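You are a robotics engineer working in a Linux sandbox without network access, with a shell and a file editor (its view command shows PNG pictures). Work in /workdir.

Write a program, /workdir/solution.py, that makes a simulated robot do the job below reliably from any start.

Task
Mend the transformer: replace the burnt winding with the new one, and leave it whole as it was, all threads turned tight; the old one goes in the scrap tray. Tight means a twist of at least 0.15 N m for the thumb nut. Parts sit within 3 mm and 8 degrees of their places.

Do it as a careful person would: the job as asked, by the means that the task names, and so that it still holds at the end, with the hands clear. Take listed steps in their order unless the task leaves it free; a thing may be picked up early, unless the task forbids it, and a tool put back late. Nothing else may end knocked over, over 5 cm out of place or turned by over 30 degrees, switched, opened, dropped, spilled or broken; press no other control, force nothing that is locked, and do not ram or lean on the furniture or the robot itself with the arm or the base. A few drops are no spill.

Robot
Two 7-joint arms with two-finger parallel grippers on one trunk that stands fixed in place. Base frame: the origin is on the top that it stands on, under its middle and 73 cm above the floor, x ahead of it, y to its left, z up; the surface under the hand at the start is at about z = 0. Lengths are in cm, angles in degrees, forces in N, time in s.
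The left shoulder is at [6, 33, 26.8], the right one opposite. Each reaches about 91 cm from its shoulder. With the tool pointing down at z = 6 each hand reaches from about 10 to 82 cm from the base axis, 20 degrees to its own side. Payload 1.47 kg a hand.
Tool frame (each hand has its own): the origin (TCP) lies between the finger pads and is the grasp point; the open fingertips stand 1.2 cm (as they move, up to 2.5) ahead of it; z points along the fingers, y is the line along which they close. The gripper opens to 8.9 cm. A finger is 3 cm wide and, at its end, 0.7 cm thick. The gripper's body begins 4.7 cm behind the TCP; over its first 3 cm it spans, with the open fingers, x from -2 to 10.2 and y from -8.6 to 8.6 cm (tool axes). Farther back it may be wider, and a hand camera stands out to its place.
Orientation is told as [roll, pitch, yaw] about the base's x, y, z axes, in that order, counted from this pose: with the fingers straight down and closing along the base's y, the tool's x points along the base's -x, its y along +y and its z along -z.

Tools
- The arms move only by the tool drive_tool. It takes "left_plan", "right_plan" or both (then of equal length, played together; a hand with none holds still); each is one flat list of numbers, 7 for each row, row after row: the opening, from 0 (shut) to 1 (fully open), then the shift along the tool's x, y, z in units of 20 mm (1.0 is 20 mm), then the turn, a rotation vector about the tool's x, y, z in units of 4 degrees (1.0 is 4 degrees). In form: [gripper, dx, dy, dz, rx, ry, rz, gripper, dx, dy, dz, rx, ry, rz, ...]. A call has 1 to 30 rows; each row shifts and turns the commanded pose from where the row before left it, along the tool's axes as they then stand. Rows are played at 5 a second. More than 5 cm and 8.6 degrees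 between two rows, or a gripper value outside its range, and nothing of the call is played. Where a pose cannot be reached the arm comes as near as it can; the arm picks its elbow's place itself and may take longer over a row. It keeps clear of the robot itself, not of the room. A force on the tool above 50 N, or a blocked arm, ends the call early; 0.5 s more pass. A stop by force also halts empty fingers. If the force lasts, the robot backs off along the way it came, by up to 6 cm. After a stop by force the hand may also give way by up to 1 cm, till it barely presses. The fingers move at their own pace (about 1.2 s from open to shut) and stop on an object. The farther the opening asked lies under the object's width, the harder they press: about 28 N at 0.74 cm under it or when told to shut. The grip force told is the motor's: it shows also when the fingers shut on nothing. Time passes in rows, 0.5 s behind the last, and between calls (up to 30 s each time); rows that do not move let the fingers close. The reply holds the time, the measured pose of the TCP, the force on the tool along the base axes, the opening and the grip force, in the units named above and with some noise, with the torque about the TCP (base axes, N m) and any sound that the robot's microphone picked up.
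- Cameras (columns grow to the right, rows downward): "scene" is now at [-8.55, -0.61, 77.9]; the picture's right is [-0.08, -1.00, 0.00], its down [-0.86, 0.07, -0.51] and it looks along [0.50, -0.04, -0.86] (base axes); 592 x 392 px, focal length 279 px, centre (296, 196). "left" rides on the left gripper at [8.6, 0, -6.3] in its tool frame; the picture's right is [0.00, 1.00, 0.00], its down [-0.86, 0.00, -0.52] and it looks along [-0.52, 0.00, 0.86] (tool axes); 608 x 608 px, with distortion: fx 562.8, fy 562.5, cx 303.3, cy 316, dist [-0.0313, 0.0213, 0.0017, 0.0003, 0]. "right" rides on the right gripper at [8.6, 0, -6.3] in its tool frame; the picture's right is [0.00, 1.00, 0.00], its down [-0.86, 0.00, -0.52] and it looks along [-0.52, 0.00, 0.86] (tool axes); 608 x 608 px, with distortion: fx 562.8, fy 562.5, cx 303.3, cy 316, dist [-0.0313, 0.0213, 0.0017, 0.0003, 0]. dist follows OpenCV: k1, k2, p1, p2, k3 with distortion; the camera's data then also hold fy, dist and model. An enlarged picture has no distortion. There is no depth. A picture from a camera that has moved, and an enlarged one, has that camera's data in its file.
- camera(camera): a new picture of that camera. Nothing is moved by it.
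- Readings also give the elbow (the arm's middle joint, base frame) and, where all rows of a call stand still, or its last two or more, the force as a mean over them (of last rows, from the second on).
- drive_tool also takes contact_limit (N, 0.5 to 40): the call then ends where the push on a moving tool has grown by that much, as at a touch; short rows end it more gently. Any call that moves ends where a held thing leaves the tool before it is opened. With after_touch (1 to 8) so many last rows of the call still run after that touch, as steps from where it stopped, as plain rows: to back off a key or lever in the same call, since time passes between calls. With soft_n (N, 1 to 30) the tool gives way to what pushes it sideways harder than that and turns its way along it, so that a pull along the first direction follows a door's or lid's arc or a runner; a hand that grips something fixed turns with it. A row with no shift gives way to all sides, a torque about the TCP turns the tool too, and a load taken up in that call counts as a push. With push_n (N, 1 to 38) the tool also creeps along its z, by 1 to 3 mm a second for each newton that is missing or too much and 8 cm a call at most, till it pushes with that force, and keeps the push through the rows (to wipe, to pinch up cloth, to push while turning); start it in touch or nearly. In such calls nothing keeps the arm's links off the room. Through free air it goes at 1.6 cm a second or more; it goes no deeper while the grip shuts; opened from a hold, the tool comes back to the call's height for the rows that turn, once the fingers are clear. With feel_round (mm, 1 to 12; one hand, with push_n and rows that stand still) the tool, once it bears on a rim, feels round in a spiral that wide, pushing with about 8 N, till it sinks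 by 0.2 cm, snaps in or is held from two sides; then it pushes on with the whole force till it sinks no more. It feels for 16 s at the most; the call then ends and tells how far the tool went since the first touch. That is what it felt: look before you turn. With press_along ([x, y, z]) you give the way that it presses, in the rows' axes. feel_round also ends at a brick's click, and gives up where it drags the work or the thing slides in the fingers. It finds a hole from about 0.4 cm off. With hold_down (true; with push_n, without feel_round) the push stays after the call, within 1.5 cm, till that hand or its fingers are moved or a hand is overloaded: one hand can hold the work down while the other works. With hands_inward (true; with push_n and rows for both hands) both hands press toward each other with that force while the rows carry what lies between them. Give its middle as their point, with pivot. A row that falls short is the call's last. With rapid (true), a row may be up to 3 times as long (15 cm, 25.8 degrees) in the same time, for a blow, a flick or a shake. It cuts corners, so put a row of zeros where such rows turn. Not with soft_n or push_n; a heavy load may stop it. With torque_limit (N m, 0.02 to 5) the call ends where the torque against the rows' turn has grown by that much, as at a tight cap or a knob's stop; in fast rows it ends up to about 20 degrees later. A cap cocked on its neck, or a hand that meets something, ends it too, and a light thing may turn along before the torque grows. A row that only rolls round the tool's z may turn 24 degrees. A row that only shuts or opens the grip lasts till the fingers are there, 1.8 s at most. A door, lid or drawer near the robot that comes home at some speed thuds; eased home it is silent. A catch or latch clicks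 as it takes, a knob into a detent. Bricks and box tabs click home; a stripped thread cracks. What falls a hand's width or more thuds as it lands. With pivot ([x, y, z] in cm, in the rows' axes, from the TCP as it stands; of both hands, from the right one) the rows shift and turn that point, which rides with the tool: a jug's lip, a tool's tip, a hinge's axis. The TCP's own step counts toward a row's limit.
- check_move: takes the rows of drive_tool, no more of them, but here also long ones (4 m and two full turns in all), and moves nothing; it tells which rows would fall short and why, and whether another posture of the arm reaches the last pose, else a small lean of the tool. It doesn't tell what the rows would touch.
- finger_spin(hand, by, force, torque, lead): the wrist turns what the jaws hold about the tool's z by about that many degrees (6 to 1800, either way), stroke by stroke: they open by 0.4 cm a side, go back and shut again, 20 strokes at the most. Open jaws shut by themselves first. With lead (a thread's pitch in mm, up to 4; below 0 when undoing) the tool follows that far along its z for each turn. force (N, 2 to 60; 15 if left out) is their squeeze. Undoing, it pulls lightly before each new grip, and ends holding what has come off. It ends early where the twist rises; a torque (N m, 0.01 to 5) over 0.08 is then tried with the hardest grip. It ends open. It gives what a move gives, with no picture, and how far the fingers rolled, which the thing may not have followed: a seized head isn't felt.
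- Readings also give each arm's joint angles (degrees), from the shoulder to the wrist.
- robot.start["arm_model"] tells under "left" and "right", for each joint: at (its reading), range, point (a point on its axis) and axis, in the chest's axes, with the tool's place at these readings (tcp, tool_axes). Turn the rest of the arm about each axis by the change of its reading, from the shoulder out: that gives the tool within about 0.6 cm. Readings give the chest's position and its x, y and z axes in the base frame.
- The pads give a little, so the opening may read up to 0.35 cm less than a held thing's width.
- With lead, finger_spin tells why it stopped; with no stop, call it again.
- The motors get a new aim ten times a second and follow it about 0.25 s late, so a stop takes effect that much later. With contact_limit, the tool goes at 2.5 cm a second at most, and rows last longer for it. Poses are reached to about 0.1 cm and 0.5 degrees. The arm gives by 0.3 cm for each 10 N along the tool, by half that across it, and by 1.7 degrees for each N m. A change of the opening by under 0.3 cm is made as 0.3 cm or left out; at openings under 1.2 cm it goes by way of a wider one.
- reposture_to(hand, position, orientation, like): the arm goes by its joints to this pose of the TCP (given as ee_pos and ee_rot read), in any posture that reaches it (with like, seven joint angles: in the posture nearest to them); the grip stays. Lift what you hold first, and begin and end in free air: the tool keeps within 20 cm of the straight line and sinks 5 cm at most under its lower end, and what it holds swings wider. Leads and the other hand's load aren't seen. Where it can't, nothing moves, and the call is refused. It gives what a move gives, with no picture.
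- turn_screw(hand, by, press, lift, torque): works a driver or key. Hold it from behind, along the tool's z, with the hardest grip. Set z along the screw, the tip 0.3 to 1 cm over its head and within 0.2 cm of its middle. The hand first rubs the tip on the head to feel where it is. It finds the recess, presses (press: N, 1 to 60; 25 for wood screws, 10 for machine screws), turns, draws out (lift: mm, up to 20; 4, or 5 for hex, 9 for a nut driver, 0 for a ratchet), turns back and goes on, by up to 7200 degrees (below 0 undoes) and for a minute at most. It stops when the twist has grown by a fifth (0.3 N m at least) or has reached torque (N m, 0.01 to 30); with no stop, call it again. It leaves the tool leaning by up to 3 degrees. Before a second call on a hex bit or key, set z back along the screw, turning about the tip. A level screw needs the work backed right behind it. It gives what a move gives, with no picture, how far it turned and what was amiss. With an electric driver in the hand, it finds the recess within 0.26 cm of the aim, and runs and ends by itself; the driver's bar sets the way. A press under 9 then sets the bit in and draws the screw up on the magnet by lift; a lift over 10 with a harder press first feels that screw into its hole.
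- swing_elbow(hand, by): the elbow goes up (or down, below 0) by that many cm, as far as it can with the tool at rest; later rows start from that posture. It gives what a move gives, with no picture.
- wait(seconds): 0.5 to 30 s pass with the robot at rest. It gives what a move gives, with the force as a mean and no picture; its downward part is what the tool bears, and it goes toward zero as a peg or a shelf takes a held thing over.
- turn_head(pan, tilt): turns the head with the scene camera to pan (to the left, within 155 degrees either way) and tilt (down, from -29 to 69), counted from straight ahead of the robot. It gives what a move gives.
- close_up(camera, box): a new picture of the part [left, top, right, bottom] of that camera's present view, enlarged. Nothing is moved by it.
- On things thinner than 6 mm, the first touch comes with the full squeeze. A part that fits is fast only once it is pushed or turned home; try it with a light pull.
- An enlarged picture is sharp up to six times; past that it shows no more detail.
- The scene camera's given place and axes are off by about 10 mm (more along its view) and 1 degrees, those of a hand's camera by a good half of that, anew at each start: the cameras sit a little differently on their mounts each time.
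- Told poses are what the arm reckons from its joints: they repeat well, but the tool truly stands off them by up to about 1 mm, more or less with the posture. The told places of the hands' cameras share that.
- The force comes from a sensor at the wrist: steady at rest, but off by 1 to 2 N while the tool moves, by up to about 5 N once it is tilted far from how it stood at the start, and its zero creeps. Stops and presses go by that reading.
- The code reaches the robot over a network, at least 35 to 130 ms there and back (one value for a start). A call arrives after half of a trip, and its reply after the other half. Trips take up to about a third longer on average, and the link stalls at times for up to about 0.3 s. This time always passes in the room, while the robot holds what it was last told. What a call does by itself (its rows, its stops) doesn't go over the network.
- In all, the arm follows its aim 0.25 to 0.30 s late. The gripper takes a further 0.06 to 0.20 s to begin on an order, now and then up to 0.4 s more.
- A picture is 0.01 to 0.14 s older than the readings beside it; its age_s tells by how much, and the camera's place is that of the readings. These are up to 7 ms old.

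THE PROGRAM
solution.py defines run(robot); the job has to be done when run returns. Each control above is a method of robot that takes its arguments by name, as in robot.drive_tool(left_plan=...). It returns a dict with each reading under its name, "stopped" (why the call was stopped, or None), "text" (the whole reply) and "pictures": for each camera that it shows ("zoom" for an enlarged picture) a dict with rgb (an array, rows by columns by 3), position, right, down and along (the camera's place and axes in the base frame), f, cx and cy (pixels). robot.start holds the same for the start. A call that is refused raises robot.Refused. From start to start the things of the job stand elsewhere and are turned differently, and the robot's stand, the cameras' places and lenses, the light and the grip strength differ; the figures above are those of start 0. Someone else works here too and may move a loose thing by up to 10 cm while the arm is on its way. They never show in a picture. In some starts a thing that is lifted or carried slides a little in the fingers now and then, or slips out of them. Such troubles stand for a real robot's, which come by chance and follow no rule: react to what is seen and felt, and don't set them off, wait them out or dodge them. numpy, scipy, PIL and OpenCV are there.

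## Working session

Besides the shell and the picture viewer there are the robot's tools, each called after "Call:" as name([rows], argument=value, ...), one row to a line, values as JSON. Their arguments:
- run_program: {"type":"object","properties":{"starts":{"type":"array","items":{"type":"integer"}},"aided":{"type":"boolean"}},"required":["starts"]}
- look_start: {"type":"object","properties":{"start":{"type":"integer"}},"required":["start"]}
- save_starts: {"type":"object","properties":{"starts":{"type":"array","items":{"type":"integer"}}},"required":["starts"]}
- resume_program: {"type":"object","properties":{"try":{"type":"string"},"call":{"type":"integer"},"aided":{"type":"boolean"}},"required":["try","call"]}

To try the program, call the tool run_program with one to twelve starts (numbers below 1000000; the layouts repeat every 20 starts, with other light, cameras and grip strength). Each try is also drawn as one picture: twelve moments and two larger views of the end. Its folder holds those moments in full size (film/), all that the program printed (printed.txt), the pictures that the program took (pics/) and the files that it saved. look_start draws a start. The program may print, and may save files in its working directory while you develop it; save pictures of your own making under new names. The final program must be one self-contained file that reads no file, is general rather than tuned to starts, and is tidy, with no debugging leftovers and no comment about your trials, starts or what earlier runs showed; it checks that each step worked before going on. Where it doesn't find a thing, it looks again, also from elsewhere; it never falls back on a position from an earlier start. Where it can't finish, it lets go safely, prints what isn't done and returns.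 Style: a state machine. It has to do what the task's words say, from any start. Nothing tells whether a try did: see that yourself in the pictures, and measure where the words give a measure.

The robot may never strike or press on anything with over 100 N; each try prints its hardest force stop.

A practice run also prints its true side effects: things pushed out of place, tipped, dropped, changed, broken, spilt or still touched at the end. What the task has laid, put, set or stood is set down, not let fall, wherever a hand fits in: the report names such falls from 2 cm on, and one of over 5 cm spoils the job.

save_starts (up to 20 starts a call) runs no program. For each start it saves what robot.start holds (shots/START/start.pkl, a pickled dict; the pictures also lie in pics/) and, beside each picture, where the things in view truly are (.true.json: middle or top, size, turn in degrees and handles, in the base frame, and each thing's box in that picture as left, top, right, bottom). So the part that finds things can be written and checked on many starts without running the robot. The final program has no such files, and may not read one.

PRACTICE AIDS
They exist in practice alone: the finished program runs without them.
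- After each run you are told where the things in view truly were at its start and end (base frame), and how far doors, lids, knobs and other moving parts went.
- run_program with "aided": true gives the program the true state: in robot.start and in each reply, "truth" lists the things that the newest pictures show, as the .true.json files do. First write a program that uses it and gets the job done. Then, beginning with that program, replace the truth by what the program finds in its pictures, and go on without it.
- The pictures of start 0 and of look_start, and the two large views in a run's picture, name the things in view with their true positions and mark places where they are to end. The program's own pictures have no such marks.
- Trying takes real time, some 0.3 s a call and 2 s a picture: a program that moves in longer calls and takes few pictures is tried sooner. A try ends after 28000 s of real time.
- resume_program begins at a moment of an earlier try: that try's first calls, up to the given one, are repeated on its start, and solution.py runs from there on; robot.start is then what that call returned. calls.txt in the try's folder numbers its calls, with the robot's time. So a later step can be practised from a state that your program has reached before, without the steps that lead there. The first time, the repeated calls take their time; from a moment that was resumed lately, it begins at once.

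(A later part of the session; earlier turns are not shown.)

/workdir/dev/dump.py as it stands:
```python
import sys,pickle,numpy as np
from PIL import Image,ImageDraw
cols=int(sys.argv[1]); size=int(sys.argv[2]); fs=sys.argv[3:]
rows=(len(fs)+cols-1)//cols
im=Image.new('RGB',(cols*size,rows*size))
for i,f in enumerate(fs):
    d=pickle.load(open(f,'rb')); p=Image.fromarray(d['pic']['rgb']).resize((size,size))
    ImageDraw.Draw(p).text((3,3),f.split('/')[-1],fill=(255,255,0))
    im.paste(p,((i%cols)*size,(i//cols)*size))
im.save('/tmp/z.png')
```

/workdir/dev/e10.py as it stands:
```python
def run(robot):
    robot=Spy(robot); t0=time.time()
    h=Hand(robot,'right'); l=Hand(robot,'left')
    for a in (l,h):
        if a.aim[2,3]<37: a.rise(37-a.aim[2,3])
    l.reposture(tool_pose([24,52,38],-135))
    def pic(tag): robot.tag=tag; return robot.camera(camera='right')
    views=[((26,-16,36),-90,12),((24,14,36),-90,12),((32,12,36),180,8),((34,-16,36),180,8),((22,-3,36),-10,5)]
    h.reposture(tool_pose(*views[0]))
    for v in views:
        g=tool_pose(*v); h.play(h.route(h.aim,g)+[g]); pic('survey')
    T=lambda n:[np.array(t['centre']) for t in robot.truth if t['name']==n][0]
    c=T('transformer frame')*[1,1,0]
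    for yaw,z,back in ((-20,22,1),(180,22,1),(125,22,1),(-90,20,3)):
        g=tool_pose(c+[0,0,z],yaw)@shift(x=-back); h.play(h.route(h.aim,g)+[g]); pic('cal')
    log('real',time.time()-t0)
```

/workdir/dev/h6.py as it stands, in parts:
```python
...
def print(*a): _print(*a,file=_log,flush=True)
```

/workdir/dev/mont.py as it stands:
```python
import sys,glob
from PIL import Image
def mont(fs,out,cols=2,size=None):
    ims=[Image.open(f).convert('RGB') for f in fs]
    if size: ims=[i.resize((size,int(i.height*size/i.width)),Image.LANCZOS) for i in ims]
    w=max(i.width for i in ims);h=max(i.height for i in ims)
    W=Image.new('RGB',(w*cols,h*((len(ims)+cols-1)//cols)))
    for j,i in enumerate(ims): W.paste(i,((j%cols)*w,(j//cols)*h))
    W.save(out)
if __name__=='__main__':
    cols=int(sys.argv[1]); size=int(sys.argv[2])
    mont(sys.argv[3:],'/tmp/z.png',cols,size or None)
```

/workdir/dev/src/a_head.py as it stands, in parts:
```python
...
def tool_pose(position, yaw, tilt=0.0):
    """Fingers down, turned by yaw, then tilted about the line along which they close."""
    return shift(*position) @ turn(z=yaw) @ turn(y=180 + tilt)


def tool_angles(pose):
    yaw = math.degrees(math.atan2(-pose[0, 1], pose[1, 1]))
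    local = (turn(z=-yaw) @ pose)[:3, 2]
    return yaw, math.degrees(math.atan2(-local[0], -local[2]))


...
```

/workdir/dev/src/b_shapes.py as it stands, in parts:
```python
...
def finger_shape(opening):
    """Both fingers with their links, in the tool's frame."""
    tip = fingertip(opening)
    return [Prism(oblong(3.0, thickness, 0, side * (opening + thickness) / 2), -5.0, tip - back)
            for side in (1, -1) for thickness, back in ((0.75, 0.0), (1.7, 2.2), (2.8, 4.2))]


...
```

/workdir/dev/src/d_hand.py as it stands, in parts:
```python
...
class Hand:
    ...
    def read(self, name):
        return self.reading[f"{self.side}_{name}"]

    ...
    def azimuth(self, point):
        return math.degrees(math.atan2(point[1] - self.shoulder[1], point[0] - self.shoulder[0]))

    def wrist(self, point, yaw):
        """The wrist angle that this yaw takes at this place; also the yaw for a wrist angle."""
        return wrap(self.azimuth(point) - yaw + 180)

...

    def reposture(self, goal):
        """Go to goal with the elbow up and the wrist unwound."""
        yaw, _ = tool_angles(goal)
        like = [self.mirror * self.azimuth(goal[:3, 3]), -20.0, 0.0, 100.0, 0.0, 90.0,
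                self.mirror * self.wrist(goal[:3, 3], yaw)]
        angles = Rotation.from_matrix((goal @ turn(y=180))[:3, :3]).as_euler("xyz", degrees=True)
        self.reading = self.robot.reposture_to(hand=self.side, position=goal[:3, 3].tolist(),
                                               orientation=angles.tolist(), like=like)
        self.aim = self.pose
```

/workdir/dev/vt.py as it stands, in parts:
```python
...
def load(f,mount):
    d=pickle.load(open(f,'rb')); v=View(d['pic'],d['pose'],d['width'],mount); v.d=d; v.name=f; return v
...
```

View /tmp/z.png

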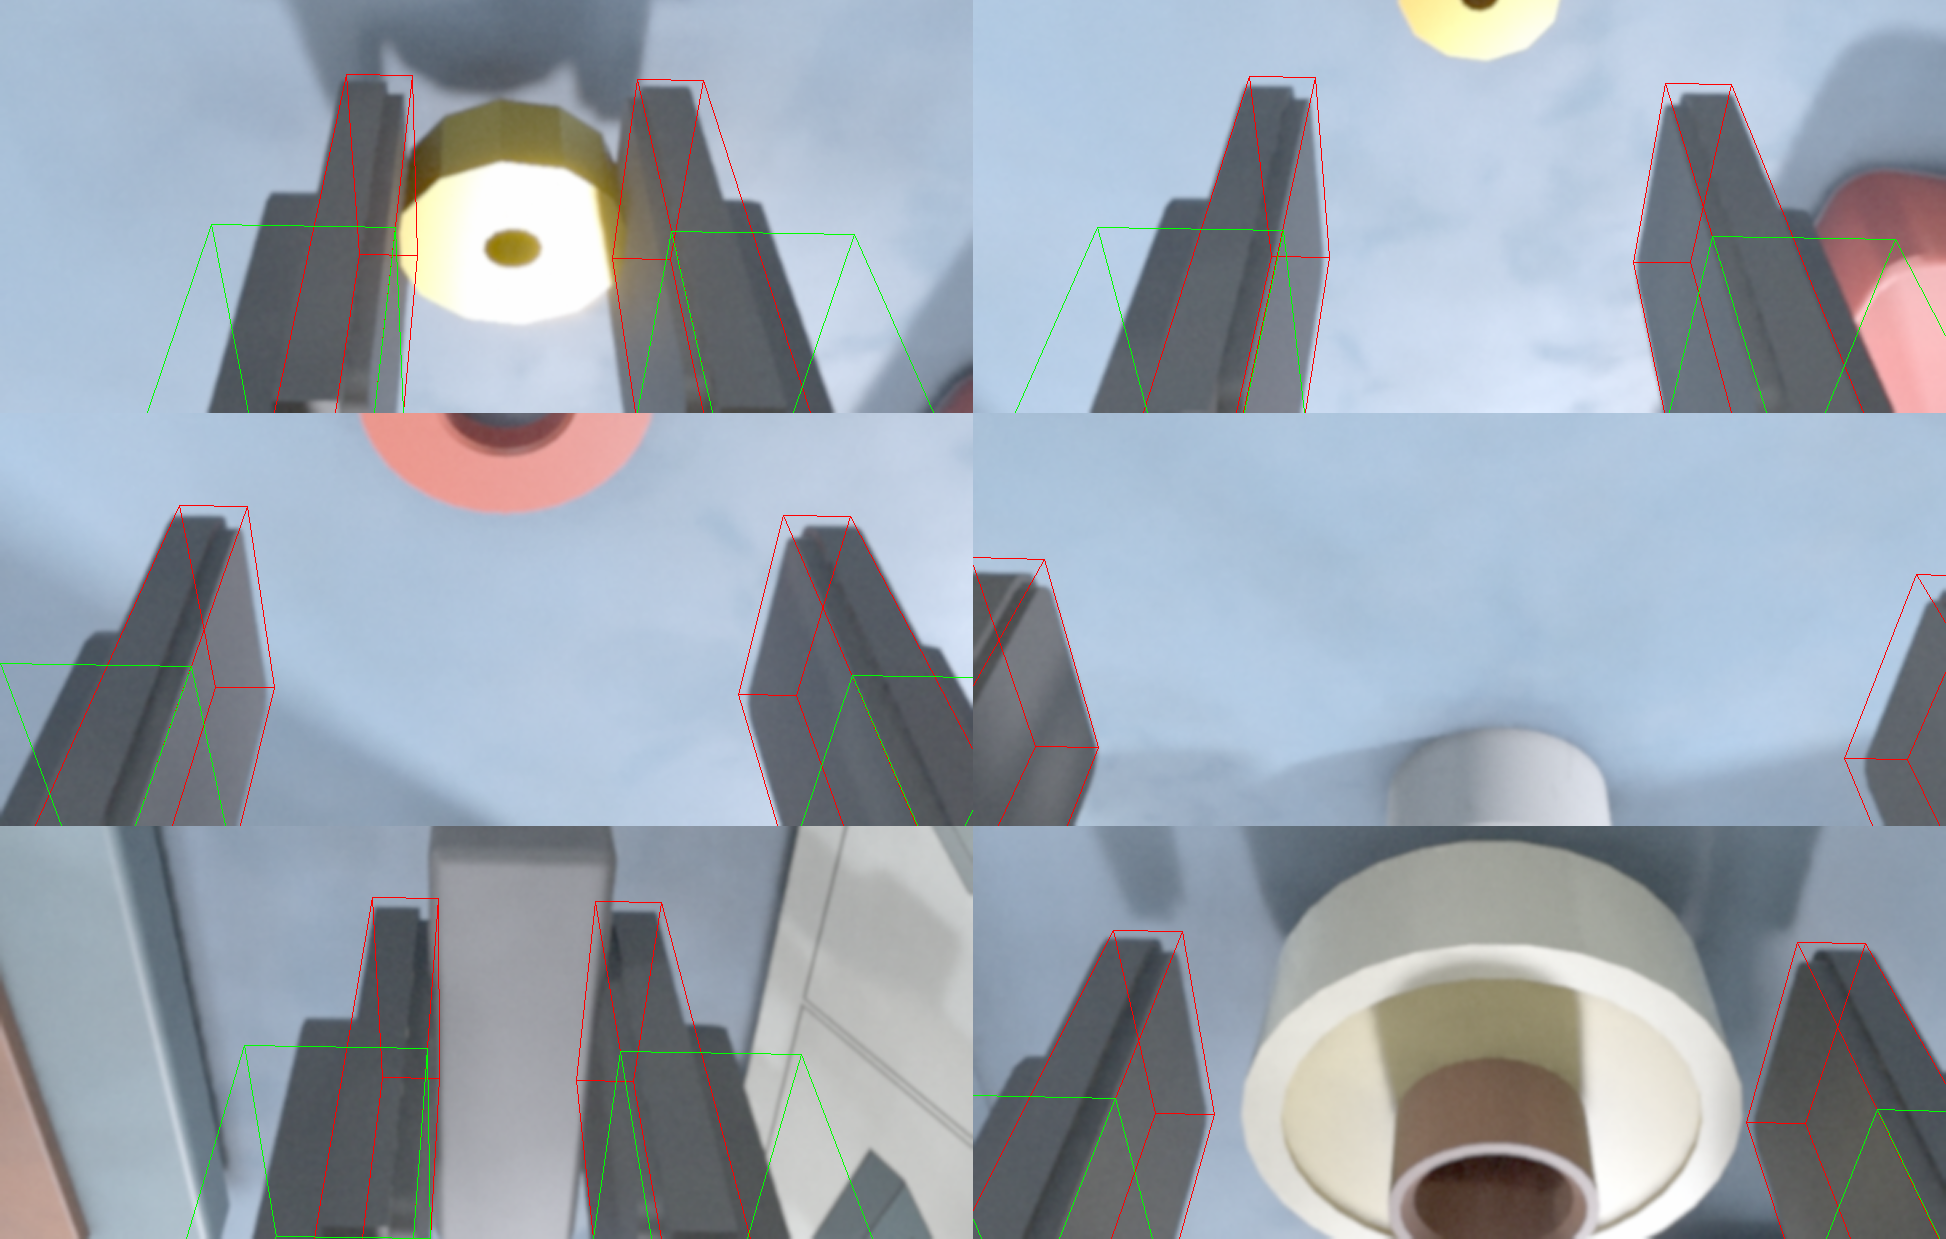

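```bash
cd /workdir; python3 - <<'E'
s=open('dev/src/b_shapes.py').read()
s=s.replace("((0.75, 0.0), (1.7, 2.2), (2.8, 4.2))","((0.72, 0.0), (1.3, 1.4), (2.8, 4.2))")
open('dev/src/b_shapes.py','w').write(s)
s=open('dev/src/d_hand.py').read()
s=s.replace('''    def reposture(self, goal):
        """Go to goal with the elbow up and the wrist unwound."""
        yaw, _ = tool_angles(goal)
        like = [self.mirror * self.azimuth(goal[:3, 3]), -20.0, 0.0, 100.0, 0.0, 90.0,
                self.mirror * self.wrist(goal[:3, 3], yaw)]
''','''    def reposture(self, goal, swivel=0.0):
        """Go to goal with the elbow up and the wrist unwound; swivel turns the shoulder under it."""
        yaw, _ = tool_angles(goal)
        like = [self.mirror * self.azimuth(goal[:3, 3]) - swivel, 0.0, swivel, 95.0, 0.0, 90.0,
                self.mirror * self.wrist(goal[:3, 3], yaw)]
''')
open('dev/src/d_hand.py','w').write(s)
s=open('dev/e10.py').read()
s=s.replace("l.reposture(tool_pose([24,52,38],-135))","l.reposture(tool_pose([20,78,38],-110),75)")
s=s.replace("((-20,22,1),(180,22,1),(125,22,1),(-90,20,3))","((-10,25,1),(-90,23,1),(180,23,1),(120,23,1))")
open('dev/e10.py','w').write(s)
E
cat dev/src/a_head.py dev/src/d_hand.py dev/spy.py dev/e10.py > solution.py
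```

```text
(no output)
```

Call:
run_program(starts=[23,24,25,27,28,29,31,34,36,37,38,39], aided=true)

```text
start 23: the program ran to its end; ended at 40 s after 22 calls; force stops 0; side effects: none; picture: runs/022_start23/film.png
truly, at the start (base frame, cm): copper coil middle [30.8, 10.2, 5.1], turned -90.0 degrees; new winding middle [38.4, -9.3, 1.7], turned -91.0 degrees; red insulating collar middle [30.8, 5.8, 6.3], turned -90.0 degrees; upper ferrite core middle [30.8, 8.0, 6.8], turned -90.0 degrees; clamp bar middle [30.8, 8.0, 9.1], turned -90.0 degrees; thumb nut middle [30.8, 14.0, 10.3], turned -90.0 degrees; thumb nut middle [30.8, 2.0, 10.3], turned -90.0 degrees; burnt winding middle [30.8, 5.8, 5.1], turned -90.0 degrees; scrap top [14.7, -1.9, 0.4], turned -169.0 degrees; leaflet middle [56.0, 19.8, 13.3], turned -105.0 degrees; transformer frame middle [30.8, 8.0, 5.3], turned -90.0 degrees; scrap tray middle [14.7, -1.9, 1.3], turned -169.0 degrees
truly, at the end (base frame, cm): copper coil middle [30.8, 10.2, 5.1], turned -90.0 degrees; new winding middle [38.4, -9.3, 1.7], turned -91.0 degrees; red insulating collar middle [30.8, 5.8, 6.3], turned -90.0 degrees; upper ferrite core middle [30.8, 8.0, 6.8], turned -90.0 degrees; clamp bar middle [30.8, 8.0, 9.1], turned -90.0 degrees; thumb nut middle [30.8, 14.0, 10.3], turned -90.0 degrees; thumb nut middle [30.8, 2.0, 10.3], turned -90.0 degrees; burnt winding middle [30.8, 5.8, 5.1], turned -90.0 degrees; scrap top [14.7, -1.9, 0.4], turned -169.0 degrees; transformer frame middle [30.8, 8.0, 5.3], turned -90.0 degrees; scrap tray middle [14.7, -1.9, 1.3], turned -169.0 degrees; leaflet middle [56.0, 19.8, 13.3], turned -105.0 degrees

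start 24: the program ran to its end; ended at 39 s after 22 calls; force stops 0; side effects: none; picture: runs/022_start24/film.png
truly, at the start (base frame, cm): copper coil middle [30.8, 5.2, 5.1], turned -90.0 degrees; new winding middle [11.7, -2.1, 1.7], turned 9.0 degrees; red insulating collar middle [30.8, 0.8, 6.3], turned -90.0 degrees; upper ferrite core middle [30.8, 3.0, 6.8], turned -90.0 degrees; clamp bar middle [30.8, 3.0, 9.1], turned -90.0 degrees; thumb nut middle [30.8, 9.0, 10.3], turned -90.0 degrees; thumb nut middle [30.8, -3.0, 10.3], turned -90.0 degrees; burnt winding middle [30.8, 0.8, 5.1], turned -90.0 degrees; scrap top [37.0, -15.1, 0.4], turned -113.0 degrees; leaflet middle [58.6, -4.4, 13.3], turned -94.0 degrees; transformer frame middle [30.8, 3.0, 5.3], turned -90.0 degrees; scrap tray middle [37.0, -15.1, 1.3], turned -113.0 degrees; green valve middle [36.6, -52.0, 5.4], turned -45.0 degrees; white top cap middle [30.8, -45.0, 0.9], turned 90.0 degrees
truly, at the end (base frame, cm): copper coil middle [30.8, 5.2, 5.1], turned -90.0 degrees; new winding middle [11.7, -2.1, 1.7], turned 9.0 degrees; red insulating collar middle [30.8, 0.8, 6.3], turned -90.0 degrees; upper ferrite core middle [30.8, 3.0, 6.8], turned -90.0 degrees; clamp bar middle [30.8, 3.0, 9.1], turned -90.0 degrees; thumb nut middle [30.8, 9.0, 10.3], turned -90.0 degrees; thumb nut middle [30.8, -3.0, 10.3], turned -90.0 degrees; burnt winding middle [30.8, 0.8, 5.1], turned -90.0 degrees; scrap top [37.0, -15.1, 0.4], turned -113.0 degrees; transformer frame middle [30.8, 3.0, 5.3], turned -90.0 degrees; scrap tray middle [37.0, -15.1, 1.3], turned -113.0 degrees; leaflet middle [58.6, -4.4, 13.3], turned -94.0 degrees

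start 25: the program ran to its end; ended at 39 s after 22 calls; force stops 0; side effects: none; picture: runs/022_start25/film.png
truly, at the start (base frame, cm): copper coil middle [30.8, 10.2, 5.1], turned -90.0 degrees; new winding middle [19.2, 11.0, 1.7], turned -75.0 degrees; red insulating collar middle [30.8, 5.8, 6.3], turned -90.0 degrees; upper ferrite core middle [30.8, 8.0, 6.8], turned -90.0 degrees; clamp bar middle [30.8, 8.0, 9.1], turned -90.0 degrees; thumb nut middle [30.8, 14.0, 10.3], turned -90.0 degrees; thumb nut middle [30.8, 2.0, 10.3], turned -90.0 degrees; burnt winding middle [30.8, 5.8, 5.1], turned -90.0 degrees; scrap top [23.4, -13.1, 0.4], turned 94.0 degrees; leaflet middle [54.4, 21.1, 13.3], turned -108.0 degrees; scrap tray middle [23.4, -13.1, 1.3], turned 94.0 degrees; transformer frame middle [30.8, 8.0, 5.3], turned -90.0 degrees
truly, at the end (base frame, cm): copper coil middle [30.8, 10.2, 5.1], turned -90.0 degrees; new winding middle [19.2, 11.0, 1.7], turned -75.0 degrees; red insulating collar middle [30.8, 5.8, 6.3], turned -90.0 degrees; upper ferrite core middle [30.8, 8.0, 6.8], turned -90.0 degrees; clamp bar middle [30.8, 8.0, 9.1], turned -90.0 degrees; thumb nut middle [30.8, 14.0, 10.3], turned -90.0 degrees; thumb nut middle [30.8, 2.0, 10.3], turned -90.0 degrees; burnt winding middle [30.8, 5.8, 5.1], turned -90.0 degrees; transformer frame middle [30.8, 8.0, 5.3], turned -90.0 degrees; leaflet middle [54.4, 21.1, 13.3], turned -108.0 degrees; scrap tray middle [23.4, -13.1, 1.3], turned 94.0 degrees

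start 27: the program ran to its end; ended at 38 s after 22 calls; force stops 1, the hardest at 50 N; side effects: none; picture: runs/022_start27/film.png
truly, at the start (base frame, cm): copper coil middle [15.8, -4.8, 5.1], turned -90.0 degrees; new winding middle [-0.7, -15.0, 1.7], turned 103.0 degrees; red insulating collar middle [15.8, -9.2, 6.3], turned -90.0 degrees; upper ferrite core middle [15.8, -7.0, 6.8], turned -90.0 degrees; clamp bar middle [15.8, -7.0, 9.1], turned -90.0 degrees; thumb nut middle [15.8, -1.0, 10.3], turned -90.0 degrees; thumb nut middle [15.8, -13.0, 10.3], turned -90.0 degrees; burnt winding middle [15.8, -9.2, 5.1], turned -90.0 degrees; scrap top [24.0, -38.7, 0.4], turned -90.0 degrees; leaflet middle [40.0, 5.5, 13.3], turned -80.0 degrees; scrap tray middle [24.0, -38.7, 1.3], turned -90.0 degrees; transformer frame middle [15.8, -7.0, 5.3], turned -90.0 degrees
truly, at the end (base frame, cm): copper coil middle [15.8, -4.8, 5.1], turned -90.0 degrees; new winding middle [-0.7, -15.0, 1.7], turned 103.0 degrees; red insulating collar middle [15.8, -9.2, 6.3], turned -90.0 degrees; upper ferrite core middle [15.8, -7.0, 6.8], turned -90.0 degrees; clamp bar middle [15.8, -7.0, 9.1], turned -90.0 degrees; thumb nut middle [15.8, -1.0, 10.3], turned -90.0 degrees; thumb nut middle [15.8, -13.0, 10.3], turned -90.0 degrees; burnt winding middle [15.8, -9.2, 5.1], turned -90.0 degrees; scrap top [24.0, -38.7, 0.4], turned -90.0 degrees; transformer frame middle [15.8, -7.0, 5.3], turned -90.0 degrees; leaflet middle [40.0, 5.5, 13.3], turned -80.0 degrees; scrap tray middle [24.0, -38.7, 1.3], turned -90.0 degrees

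start 28: the program ran to its end; ended at 38 s after 22 calls; force stops 0; side effects: none; picture: runs/022_start28/film.png
truly, at the start (base frame, cm): copper coil middle [30.8, 10.2, 5.1], turned -90.0 degrees; new winding middle [12.9, -1.8, 1.7], turned -132.0 degrees; red insulating collar middle [30.8, 5.8, 6.3], turned -90.0 degrees; upper ferrite core middle [30.8, 8.0, 6.8], turned -90.0 degrees; clamp bar middle [30.8, 8.0, 9.1], turned -90.0 degrees; thumb nut middle [30.8, 14.0, 10.3], turned -90.0 degrees; thumb nut middle [30.8, 2.0, 10.3], turned -90.0 degrees; burnt winding middle [30.8, 5.8, 5.1], turned -90.0 degrees; scrap top [33.8, -15.6, 0.4], turned -120.0 degrees; scrap tray middle [33.8, -15.6, 1.3], turned -120.0 degrees; transformer frame middle [30.8, 8.0, 5.3], turned -90.0 degrees; leaflet middle [60.5, 9.3, 13.3], turned -87.0 degrees; white top cap middle [30.8, -40.0, 0.9], turned 90.0 degrees; green valve middle [36.6, -47.0, 5.4], turned -45.0 degrees
truly, at the end (base frame, cm): copper coil middle [30.8, 10.2, 5.1], turned -90.0 degrees; new winding middle [12.9, -1.8, 1.7], turned -132.0 degrees; red insulating collar middle [30.8, 5.8, 6.3], turned -90.0 degrees; upper ferrite core middle [30.8, 8.0, 6.8], turned -90.0 degrees; clamp bar middle [30.8, 8.0, 9.1], turned -90.0 degrees; thumb nut middle [30.8, 14.0, 10.3], turned -90.0 degrees; thumb nut middle [30.8, 2.0, 10.3], turned -90.0 degrees; burnt winding middle [30.8, 5.8, 5.1], turned -90.0 degrees; scrap top [33.8, -15.6, 0.4], turned -120.0 degrees; transformer frame middle [30.8, 8.0, 5.3], turned -90.0 degrees; leaflet middle [60.5, 9.3, 13.3], turned -87.0 degrees; scrap tray middle [33.8, -15.6, 1.3], turned -120.0 degrees

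start 29: the program ran to its end; ended at 39 s after 22 calls; force stops 0; side effects: none; picture: runs/022_start29/film.png
truly, at the start (base frame, cm): copper coil middle [30.8, 0.2, 5.1], turned -90.0 degrees; new winding middle [29.9, -20.3, 1.7], turned 72.0 degrees; red insulating collar middle [30.8, -4.2, 6.3], turned -90.0 degrees; upper ferrite core middle [30.8, -2.0, 6.8], turned -90.0 degrees; clamp bar middle [30.8, -2.0, 9.1], turned -90.0 degrees; thumb nut middle [30.8, 4.0, 10.3], turned -90.0 degrees; thumb nut middle [30.8, -8.0, 10.3], turned -90.0 degrees; burnt winding middle [30.8, -4.2, 5.1], turned -90.0 degrees; scrap top [33.1, -31.6, 0.4], turned -86.0 degrees; leaflet middle [55.6, -6.9, 13.3], turned -102.0 degrees; transformer frame middle [30.8, -2.0, 5.3], turned -90.0 degrees; scrap tray middle [33.1, -31.6, 1.3], turned -86.0 degrees
truly, at the end (base frame, cm): copper coil middle [30.8, 0.2, 5.1], turned -90.0 degrees; new winding middle [29.9, -20.3, 1.7], turned 72.0 degrees; red insulating collar middle [30.8, -4.2, 6.3], turned -90.0 degrees; upper ferrite core middle [30.8, -2.0, 6.8], turned -90.0 degrees; clamp bar middle [30.8, -2.0, 9.1], turned -90.0 degrees; thumb nut middle [30.8, 4.0, 10.3], turned -90.0 degrees; thumb nut middle [30.8, -8.0, 10.3], turned -90.0 degrees; burnt winding middle [30.8, -4.2, 5.1], turned -90.0 degrees; scrap top [33.1, -31.6, 0.4], turned -86.0 degrees; transformer frame middle [30.8, -2.0, 5.3], turned -90.0 degrees; leaflet middle [55.6, -6.9, 13.3], turned -102.0 degrees; scrap tray middle [33.1, -31.6, 1.3], turned -86.0 degrees

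start 31: the program ran to its end; ended at 38 s after 22 calls; force stops 0; side effects: none; picture: runs/022_start31/film.png
truly, at the start (base frame, cm): copper coil middle [30.8, 10.2, 5.1], turned -90.0 degrees; new winding middle [28.0, -10.9, 1.7], turned -21.0 degrees; red insulating collar middle [30.8, 5.8, 6.3], turned -90.0 degrees; upper ferrite core middle [30.8, 8.0, 6.8], turned -90.0 degrees; clamp bar middle [30.8, 8.0, 9.1], turned -90.0 degrees; thumb nut middle [30.8, 14.0, 10.3], turned -90.0 degrees; thumb nut middle [30.8, 2.0, 10.3], turned -90.0 degrees; burnt winding middle [30.8, 5.8, 5.1], turned -90.0 degrees; leaflet middle [55.5, 15.1, 13.3], turned -86.0 degrees; transformer frame middle [30.8, 8.0, 5.3], turned -90.0 degrees; scrap tray middle [13.7, -9.5, 1.3], turned -145.0 degrees; white top cap middle [30.8, -40.0, 0.9], turned 90.0 degrees; green valve middle [36.6, -47.0, 5.4], turned -45.0 degrees; red valve middle [30.0, -47.0, 4.6], turned -130.0 degrees
truly, at the end (base frame, cm): copper coil middle [30.8, 10.2, 5.1], turned -90.0 degrees; red insulating collar middle [30.8, 5.8, 6.3], turned -90.0 degrees; upper ferrite core middle [30.8, 8.0, 6.8], turned -90.0 degrees; clamp bar middle [30.8, 8.0, 9.1], turned -90.0 degrees; thumb nut middle [30.8, 14.0, 10.3], turned -90.0 degrees; thumb nut middle [30.8, 2.0, 10.3], turned -90.0 degrees; burnt winding middle [30.8, 5.8, 5.1], turned -90.0 degrees; transformer frame middle [30.8, 8.0, 5.3], turned -90.0 degrees; leaflet middle [55.5, 15.1, 13.3], turned -86.0 degrees

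start 34: the program ran to its end; ended at 37 s after 22 calls; force stops 0; side effects: none; picture: runs/022_start34/film.png
truly, at the start (base frame, cm): copper coil middle [20.8, 20.2, 5.1], turned -90.0 degrees; new winding middle [6.5, 11.6, 1.7], turned 142.0 degrees; red insulating collar middle [20.8, 15.8, 6.3], turned -90.0 degrees; clamp bar middle [20.8, 18.0, 9.1], turned -90.0 degrees; thumb nut middle [20.8, 24.0, 10.3], turned -90.0 degrees; thumb nut middle [20.8, 12.0, 10.3], turned -90.0 degrees; burnt winding middle [20.8, 15.8, 5.1], turned -90.0 degrees; scrap top [19.2, -15.8, 0.4], turned -97.0 degrees; leaflet middle [46.8, 17.7, 13.3], turned -83.0 degrees; transformer frame middle [20.8, 18.0, 5.3], turned -90.0 degrees
truly, at the end (base frame, cm): copper coil middle [20.8, 20.2, 5.1], turned -90.0 degrees; new winding middle [6.5, 11.6, 1.7], turned 142.0 degrees; red insulating collar middle [20.8, 15.8, 6.3], turned -90.0 degrees; upper ferrite core middle [20.8, 18.0, 6.8], turned -90.0 degrees; clamp bar middle [20.8, 18.0, 9.1], turned -90.0 degrees; thumb nut middle [20.8, 24.0, 10.3], turned -90.0 degrees; thumb nut middle [20.8, 12.0, 10.3], turned -90.0 degrees; burnt winding middle [20.8, 15.8, 5.1], turned -90.0 degrees; transformer frame middle [20.8, 18.0, 5.3], turned -90.0 degrees; leaflet middle [46.8, 17.7, 13.3], turned -83.0 degrees; scrap tray middle [19.2, -15.8, 1.3], turned -97.0 degrees

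start 36: the program ran to its end; ended at 37 s after 22 calls; force stops 0; side effects: none; picture: runs/022_start36/film.png
truly, at the start (base frame, cm): copper coil middle [30.8, -4.8, 5.1], turned -90.0 degrees; new winding middle [37.1, -23.1, 1.7], turned 86.0 degrees; red insulating collar middle [30.8, -9.2, 6.3], turned -90.0 degrees; upper ferrite core middle [30.8, -7.0, 6.8], turned -90.0 degrees; clamp bar middle [30.8, -7.0, 9.1], turned -90.0 degrees; thumb nut middle [30.8, -1.0, 10.3], turned -90.0 degrees; thumb nut middle [30.8, -13.0, 10.3], turned -90.0 degrees; burnt winding middle [30.8, -9.2, 5.1], turned -90.0 degrees; scrap top [19.5, -27.1, 0.4], turned -19.0 degrees; leaflet middle [56.8, 1.9, 13.3], turned -87.0 degrees; transformer frame middle [30.8, -7.0, 5.3], turned -90.0 degrees; scrap tray middle [19.5, -27.1, 1.3], turned -19.0 degrees; white top cap middle [30.8, -55.0, 0.9], turned 90.0 degrees; green valve middle [36.6, -62.0, 5.4], turned -45.0 degrees; red valve middle [30.0, -62.0, 4.6], turned -130.0 degrees
truly, at the end (base frame, cm): copper coil middle [30.8, -4.8, 5.1], turned -90.0 degrees; new winding middle [37.1, -23.1, 1.7], turned 86.0 degrees; red insulating collar middle [30.8, -9.2, 6.3], turned -90.0 degrees; upper ferrite core middle [30.8, -7.0, 6.8], turned -90.0 degrees; clamp bar middle [30.8, -7.0, 9.1], turned -90.0 degrees; thumb nut middle [30.8, -1.0, 10.3], turned -90.0 degrees; thumb nut middle [30.8, -13.0, 10.3], turned -90.0 degrees; burnt winding middle [30.8, -9.2, 5.1], turned -90.0 degrees; scrap top [19.5, -27.1, 0.4], turned -19.0 degrees; transformer frame middle [30.8, -7.0, 5.3], turned -90.0 degrees; leaflet middle [56.8, 1.9, 13.3], turned -87.0 degrees; scrap tray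 middle [19.5, -27.1, 1.3], turned -19.0 degrees

start 37: the program ran to its end; ended at 39 s after 21 calls; force stops 0; side effects: none; picture: runs/022_start37/film.png
truly, at the start (base frame, cm): copper coil middle [20.8, 0.2, 5.1], turned -90.0 degrees; new winding middle [4.7, -13.1, 1.7], turned -177.0 degrees; red insulating collar middle [20.8, -4.2, 6.3], turned -90.0 degrees; upper ferrite core middle [20.8, -2.0, 6.8], turned -90.0 degrees; clamp bar middle [20.8, -2.0, 9.1], turned -90.0 degrees; thumb nut middle [20.8, 4.0, 10.3], turned -90.0 degrees; thumb nut middle [20.8, -8.0, 10.3], turned -90.0 degrees; burnt winding middle [20.8, -4.2, 5.1], turned -90.0 degrees; scrap top [25.9, -23.5, 0.4], turned 163.0 degrees; leaflet middle [47.8, 7.7, 13.3], turned -78.0 degrees; green valve middle [26.6, -57.0, 5.4], turned -45.0 degrees; black valve middle [29.8, -63.0, 6.3], turned -105.0 degrees; transformer frame middle [20.8, -2.0, 5.3], turned -90.0 degrees; scrap tray middle [25.9, -23.5, 1.3], turned 163.0 degrees; valve stand middle [23.3, -60.0, 1.2], turned -90.0 degrees
truly, at the end (base frame, cm): copper coil middle [20.8, 0.2, 5.1], turned -90.0 degrees; new winding middle [4.7, -13.1, 1.7], turned -177.0 degrees; red insulating collar middle [20.8, -4.2, 6.3], turned -90.0 degrees; upper ferrite core middle [20.8, -2.0, 6.8], turned -90.0 degrees; clamp bar middle [20.8, -2.0, 9.1], turned -90.0 degrees; thumb nut middle [20.8, 4.0, 10.3], turned -90.0 degrees; thumb nut middle [20.8, -8.0, 10.3], turned -90.0 degrees; burnt winding middle [20.8, -4.2, 5.1], turned -90.0 degrees; scrap top [25.9, -23.5, 0.4], turned 163.0 degrees; transformer frame middle [20.8, -2.0, 5.3], turned -90.0 degrees; leaflet middle [47.8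, 7.7, 13.3], turned -78.0 degrees; scrap tray middle [25.9, -23.5, 1.3], turned 163.0 degrees

start 38: the program ran to its end; ended at 39 s after 22 calls; force stops 0; side effects: none; picture: runs/022_start38/film.png
truly, at the start (base frame, cm): copper coil middle [25.8, 15.2, 5.1], turned -90.0 degrees; new winding middle [29.6, -4.3, 1.7], turned 67.0 degrees; red insulating collar middle [25.8, 10.8, 6.3], turned -90.0 degrees; upper ferrite core middle [25.8, 13.0, 6.8], turned -90.0 degrees; clamp bar middle [25.8, 13.0, 9.1], turned -90.0 degrees; thumb nut middle [25.8, 19.0, 10.3], turned -90.0 degrees; thumb nut middle [25.8, 7.0, 10.3], turned -90.0 degrees; burnt winding middle [25.8, 10.8, 5.1], turned -90.0 degrees; scrap top [29.0, -20.7, 0.4], turned -81.0 degrees; leaflet middle [45.4, 12.4, 13.3], turned -92.0 degrees; transformer frame middle [25.8, 13.0, 5.3], turned -90.0 degrees; scrap tray middle [29.0, -20.7, 1.3], turned -81.0 degrees
truly, at the end (base frame, cm): copper coil middle [25.8, 15.2, 5.1], turned -90.0 degrees; new winding middle [29.6, -4.3, 1.7], turned 67.0 degrees; red insulating collar middle [25.8, 10.8, 6.3], turned -90.0 degrees; upper ferrite core middle [25.8, 13.0, 6.8], turned -90.0 degrees; clamp bar middle [25.8, 13.0, 9.1], turned -90.0 degrees; thumb nut middle [25.8, 19.0, 10.3], turned -90.0 degrees; thumb nut middle [25.8, 7.0, 10.3], turned -90.0 degrees; burnt winding middle [25.8, 10.8, 5.1], turned -90.0 degrees; scrap top [29.0, -20.7, 0.4], turned -81.0 degrees; transformer frame middle [25.8, 13.0, 5.3], turned -90.0 degrees; leaflet middle [45.4, 12.4, 13.3], turned -92.0 degrees; scrap tray middle [29.0, -20.7, 1.3], turned -81.0 degrees

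start 39: the program ran to its end; ended at 40 s after 22 calls; force stops 0; side effects: none; picture: runs/022_start39/film.png
truly, at the start (base frame, cm): copper coil middle [20.8, 5.2, 5.1], turned -90.0 degrees; new winding middle [25.3, -15.1, 1.7], turned -50.0 degrees; red insulating collar middle [20.8, 0.8, 6.3], turned -90.0 degrees; upper ferrite core middle [20.8, 3.0, 6.8], turned -90.0 degrees; clamp bar middle [20.8, 3.0, 9.1], turned -90.0 degrees; thumb nut middle [20.8, 9.0, 10.3], turned -90.0 degrees; thumb nut middle [20.8, -3.0, 10.3], turned -90.0 degrees; burnt winding middle [20.8, 0.8, 5.1], turned -90.0 degrees; scrap top [5.8, -16.4, 0.4], turned 47.0 degrees; leaflet middle [44.7, -1.3, 13.3], turned -87.0 degrees; transformer frame middle [20.8, 3.0, 5.3], turned -90.0 degrees
truly, at the end (base frame, cm): copper coil middle [20.8, 5.2, 5.1], turned -90.0 degrees; new winding middle [25.3, -15.1, 1.7], turned -50.0 degrees; red insulating collar middle [20.8, 0.8, 6.3], turned -90.0 degrees; upper ferrite core middle [20.8, 3.0, 6.8], turned -90.0 degrees; clamp bar middle [20.8, 3.0, 9.1], turned -90.0 degrees; thumb nut middle [20.8, 9.0, 10.3], turned -90.0 degrees; thumb nut middle [20.8, -3.0, 10.3], turned -90.0 degrees; burnt winding middle [20.8, 0.8, 5.1], turned -90.0 degrees; scrap top [5.8, -16.4, 0.4], turned 47.0 degrees; transformer frame middle [20.8, 3.0, 5.3], turned -90.0 degrees; leaflet middle [44.7, -1.3, 13.3], turned -87.0 degrees; scrap tray middle [5.8, -16.4, 1.3], turned 47.0 degrees
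```

```bash
cd /workdir; grep -h "^real" runs/022*/log.txt | tr '\n' ' '; python3 dev/dump.py 6 330 $(for s in 23 24 25 27 28 29 31 34 36 37 38 39; do ls runs/022_start$s/v002* runs/022_start$s/v008*; done)
```

```text
real 15.741704940795898 real 15.250280380249023 real 14.41836166381836 real 14.497694730758667 real 15.770685195922852 real 14.405098915100098 real 16.053966760635376 real 15.884726524353027 real 15.262714385986328 real 15.901447772979736 real 15.559765338897705 real 15.185275554656982 
```

View /tmp/z.png

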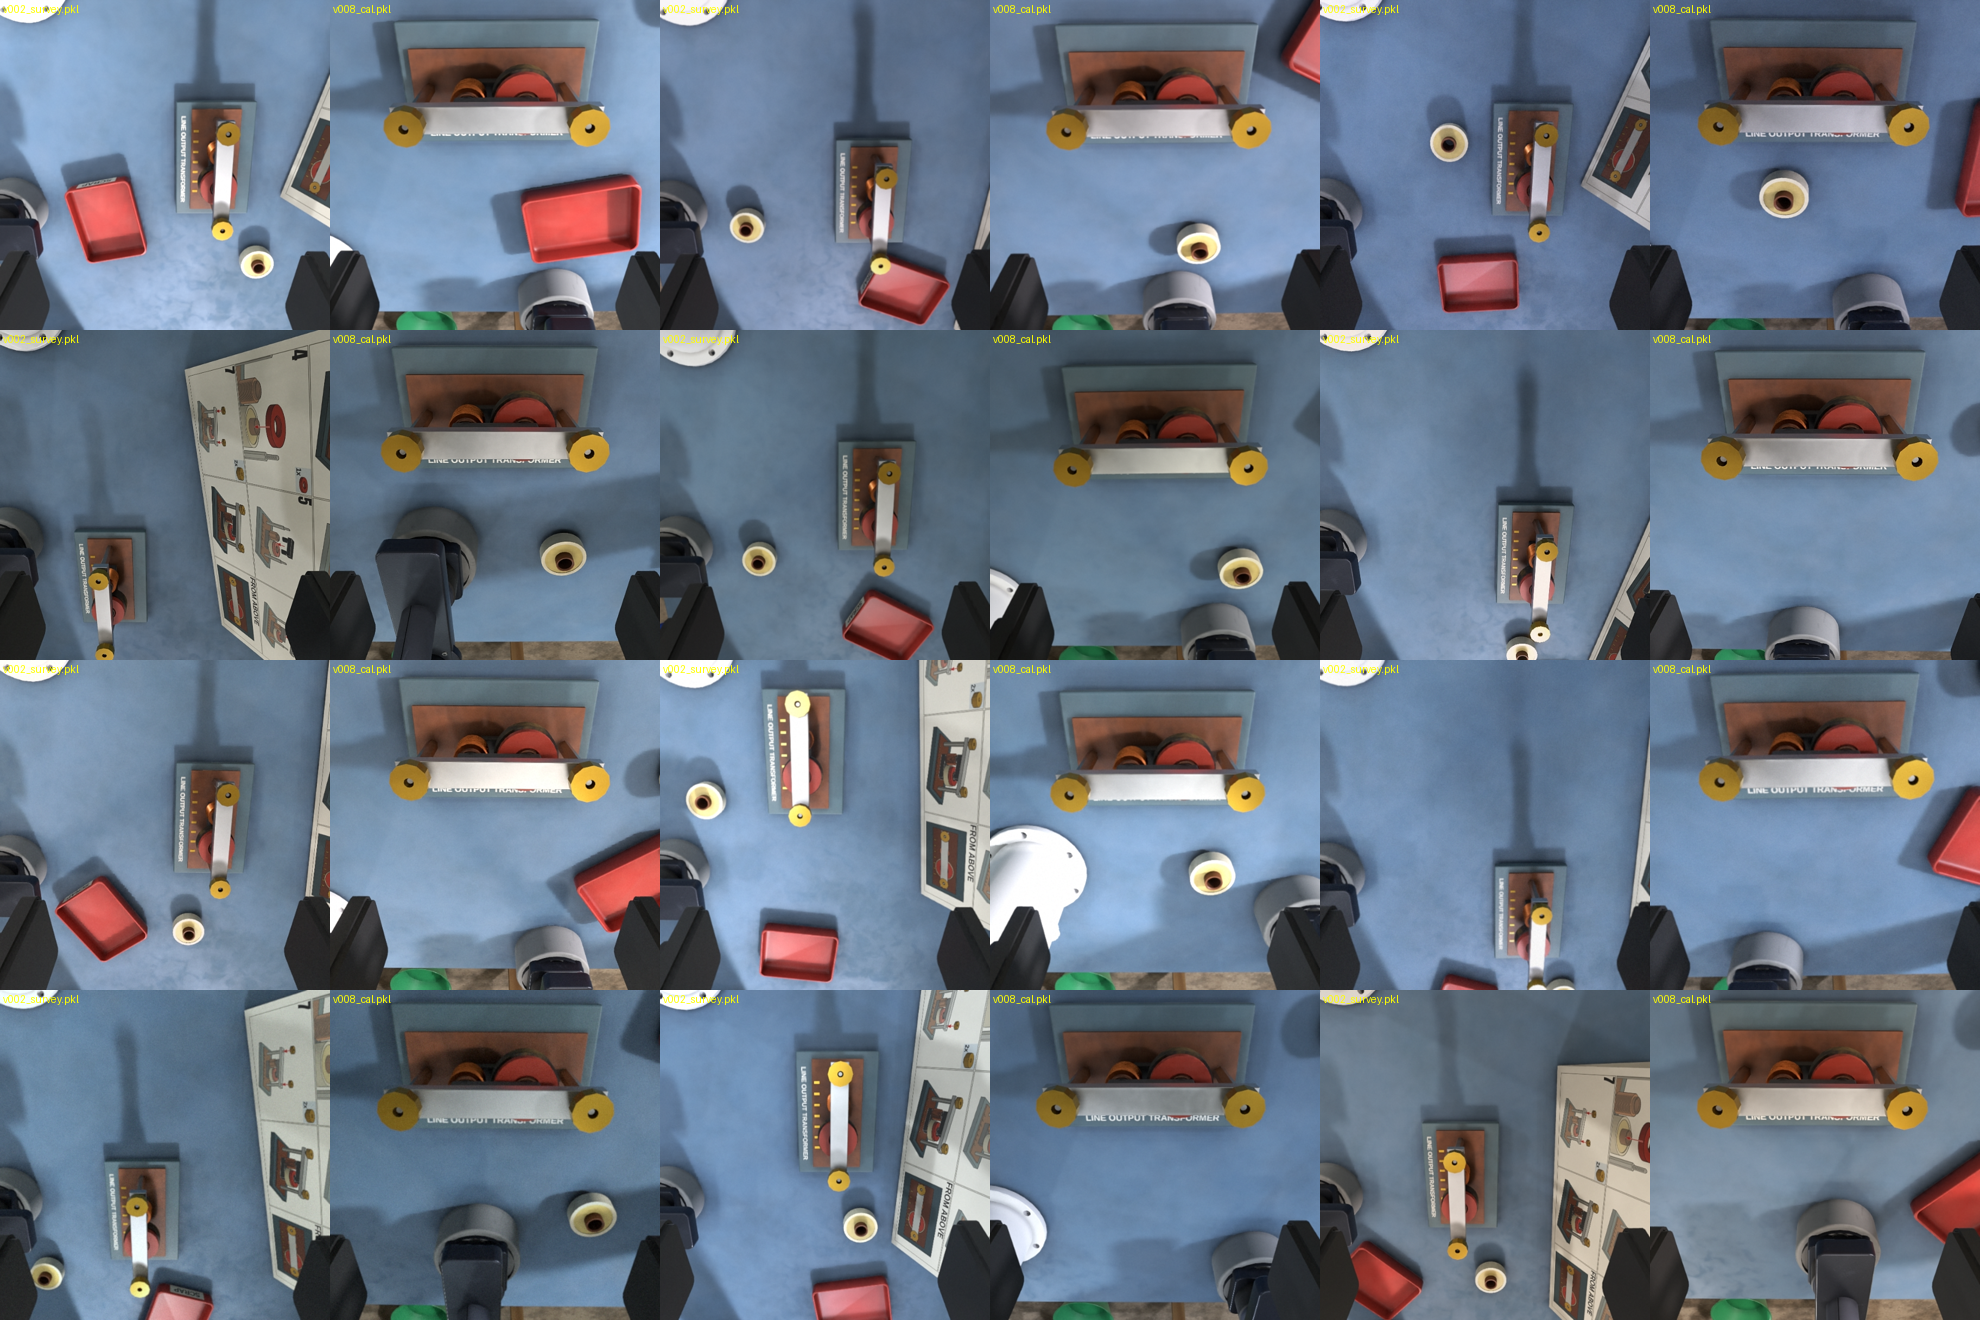

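```bash
cd /workdir; sed 's/{hand.*} //' runs/022_start27/log.txt | grep -v camera | cut -c1-420 | head -9; python3 - <<'E'
import pickle
d=pickle.load(open('/workdir/shots/7/start.pkl','rb'))
print({k:v for k,v in d.items() if 'ee_pos' in k or 'joint' in k})
E
ls runs/022_start27/film; python3 dev/mont.py 3 600 runs/022_start27/film/0[0-5]*
```

```text
1 D {left: 1} t=0.8 p=[38.52,-7.32,36.94] r=[0.0,0.0,0.0] F=[0.1,-0.4,-0.1] M=[0.05,0.03,0.0] w=8.88 g=0.1 J=[44,9,8,83,-1,88,-128] 
2 D {right: 1} t=1.6 p=[43.37,-33.0,37.0] r=[0.0,0.0,-0.1] F=[0.2,0.1,-0.2] M=[-0.01,0.03,0.0] w=8.88 g=0.0 J=[-52,-27,39,113,17,89,164] 
3 reposture_to t=3.8 p=[50.57,24.84,39.67] r=[8.7,3.6,73.7] F=[0.1,-0.6,0.2] M=[0.07,0.03,-0.01] w=8.88 g=0.0 J=[-10,6,21,81,1,102,-96] stops so far: 1, the hardest at 50 N | stopped (left hand): the force on the tool passed its limit at 50 N (the readings are from after the stop); the commanded pose is now the measured one
4 reposture_to t=8.9 p=[26.01,-16.04,35.96] r=[0.1,11.9,-90.1] F=[0.1,0.3,-0.2] M=[-0.03,0.02,0.01] w=8.88 g=0.1 J=[32,-48,-1,136,9,86,-58] stops so far: 1, the hardest at 50 N
5 D {right: 2} t=9.9 p=[26.0,-16.02,35.97] r=[0.1,12.0,-89.7] F=[0.1,0.1,-0.3] M=[-0.01,0.01,0.01] w=8.88 g=0.0 J=[33,-48,-1,136,9,86,-58] stops so far: 1, the hardest at 50 N
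7 D {right: 10} t=12.6 p=[24.0,14.08,36.08] r=[0.1,12.2,-90.0] F=[0.2,0.1,-0.2] M=[-0.01,0.03,0.0] w=8.88 g=0.1 J=[39,-5,27,103,8,70,-26] stops so far: 1, the hardest at 50 N
9 D {right: 17} t=16.7 p=[32.02,11.98,35.96] r=[0.1,7.9,179.8] F=[0.2,0.1,-0.2] M=[-0.01,0.02,-0.01] w=8.88 g=0.1 J=[37,6,28,90,-10,82,66] stops so far: 1, the hardest at 50 N
11 D {right: 10} t=19.3 p=[34.04,-15.99,35.97] r=[-0.4,7.9,179.9] F=[0.1,0.1,-0.4] M=[-0.02,0.01,-0.01] w=8.88 g=0.0 J=[26,-35,6,128,0,80,31] stops so far: 1, the hardest at 50 N
13 D {right: 26} t=25.2 p=[21.98,-3.0,36.01] r=[0.0,4.8,-9.8] F=[-0.1,0.1,0.1] M=[-0.01,-0.01,0.0] w=8.88 g=0.0 J=[75,-26,-12,119,-1,87,-106] stops so far: 1, the hardest at 50 N
{'left_ee_pos': [38.81, -4.73, 31.64], 'left_joint angles': [40.1, 4.0, 9.3, 97.7, -0.7, 78.3, -130.6], 'right_ee_pos': [43.42, -33.1, 31.64], 'right_joint angles': [83.4, -51.6, -54.8, 119.4, -40.0, 95.0, -142.0]}
00_0s.png
01_9s.png
02_9s.png
03_17s.png
04_17s.png
05_25s.png
06_25s.png
07_31s.png
08_31s.png
09_38s.png
10_38s.png
11_38s.png
```

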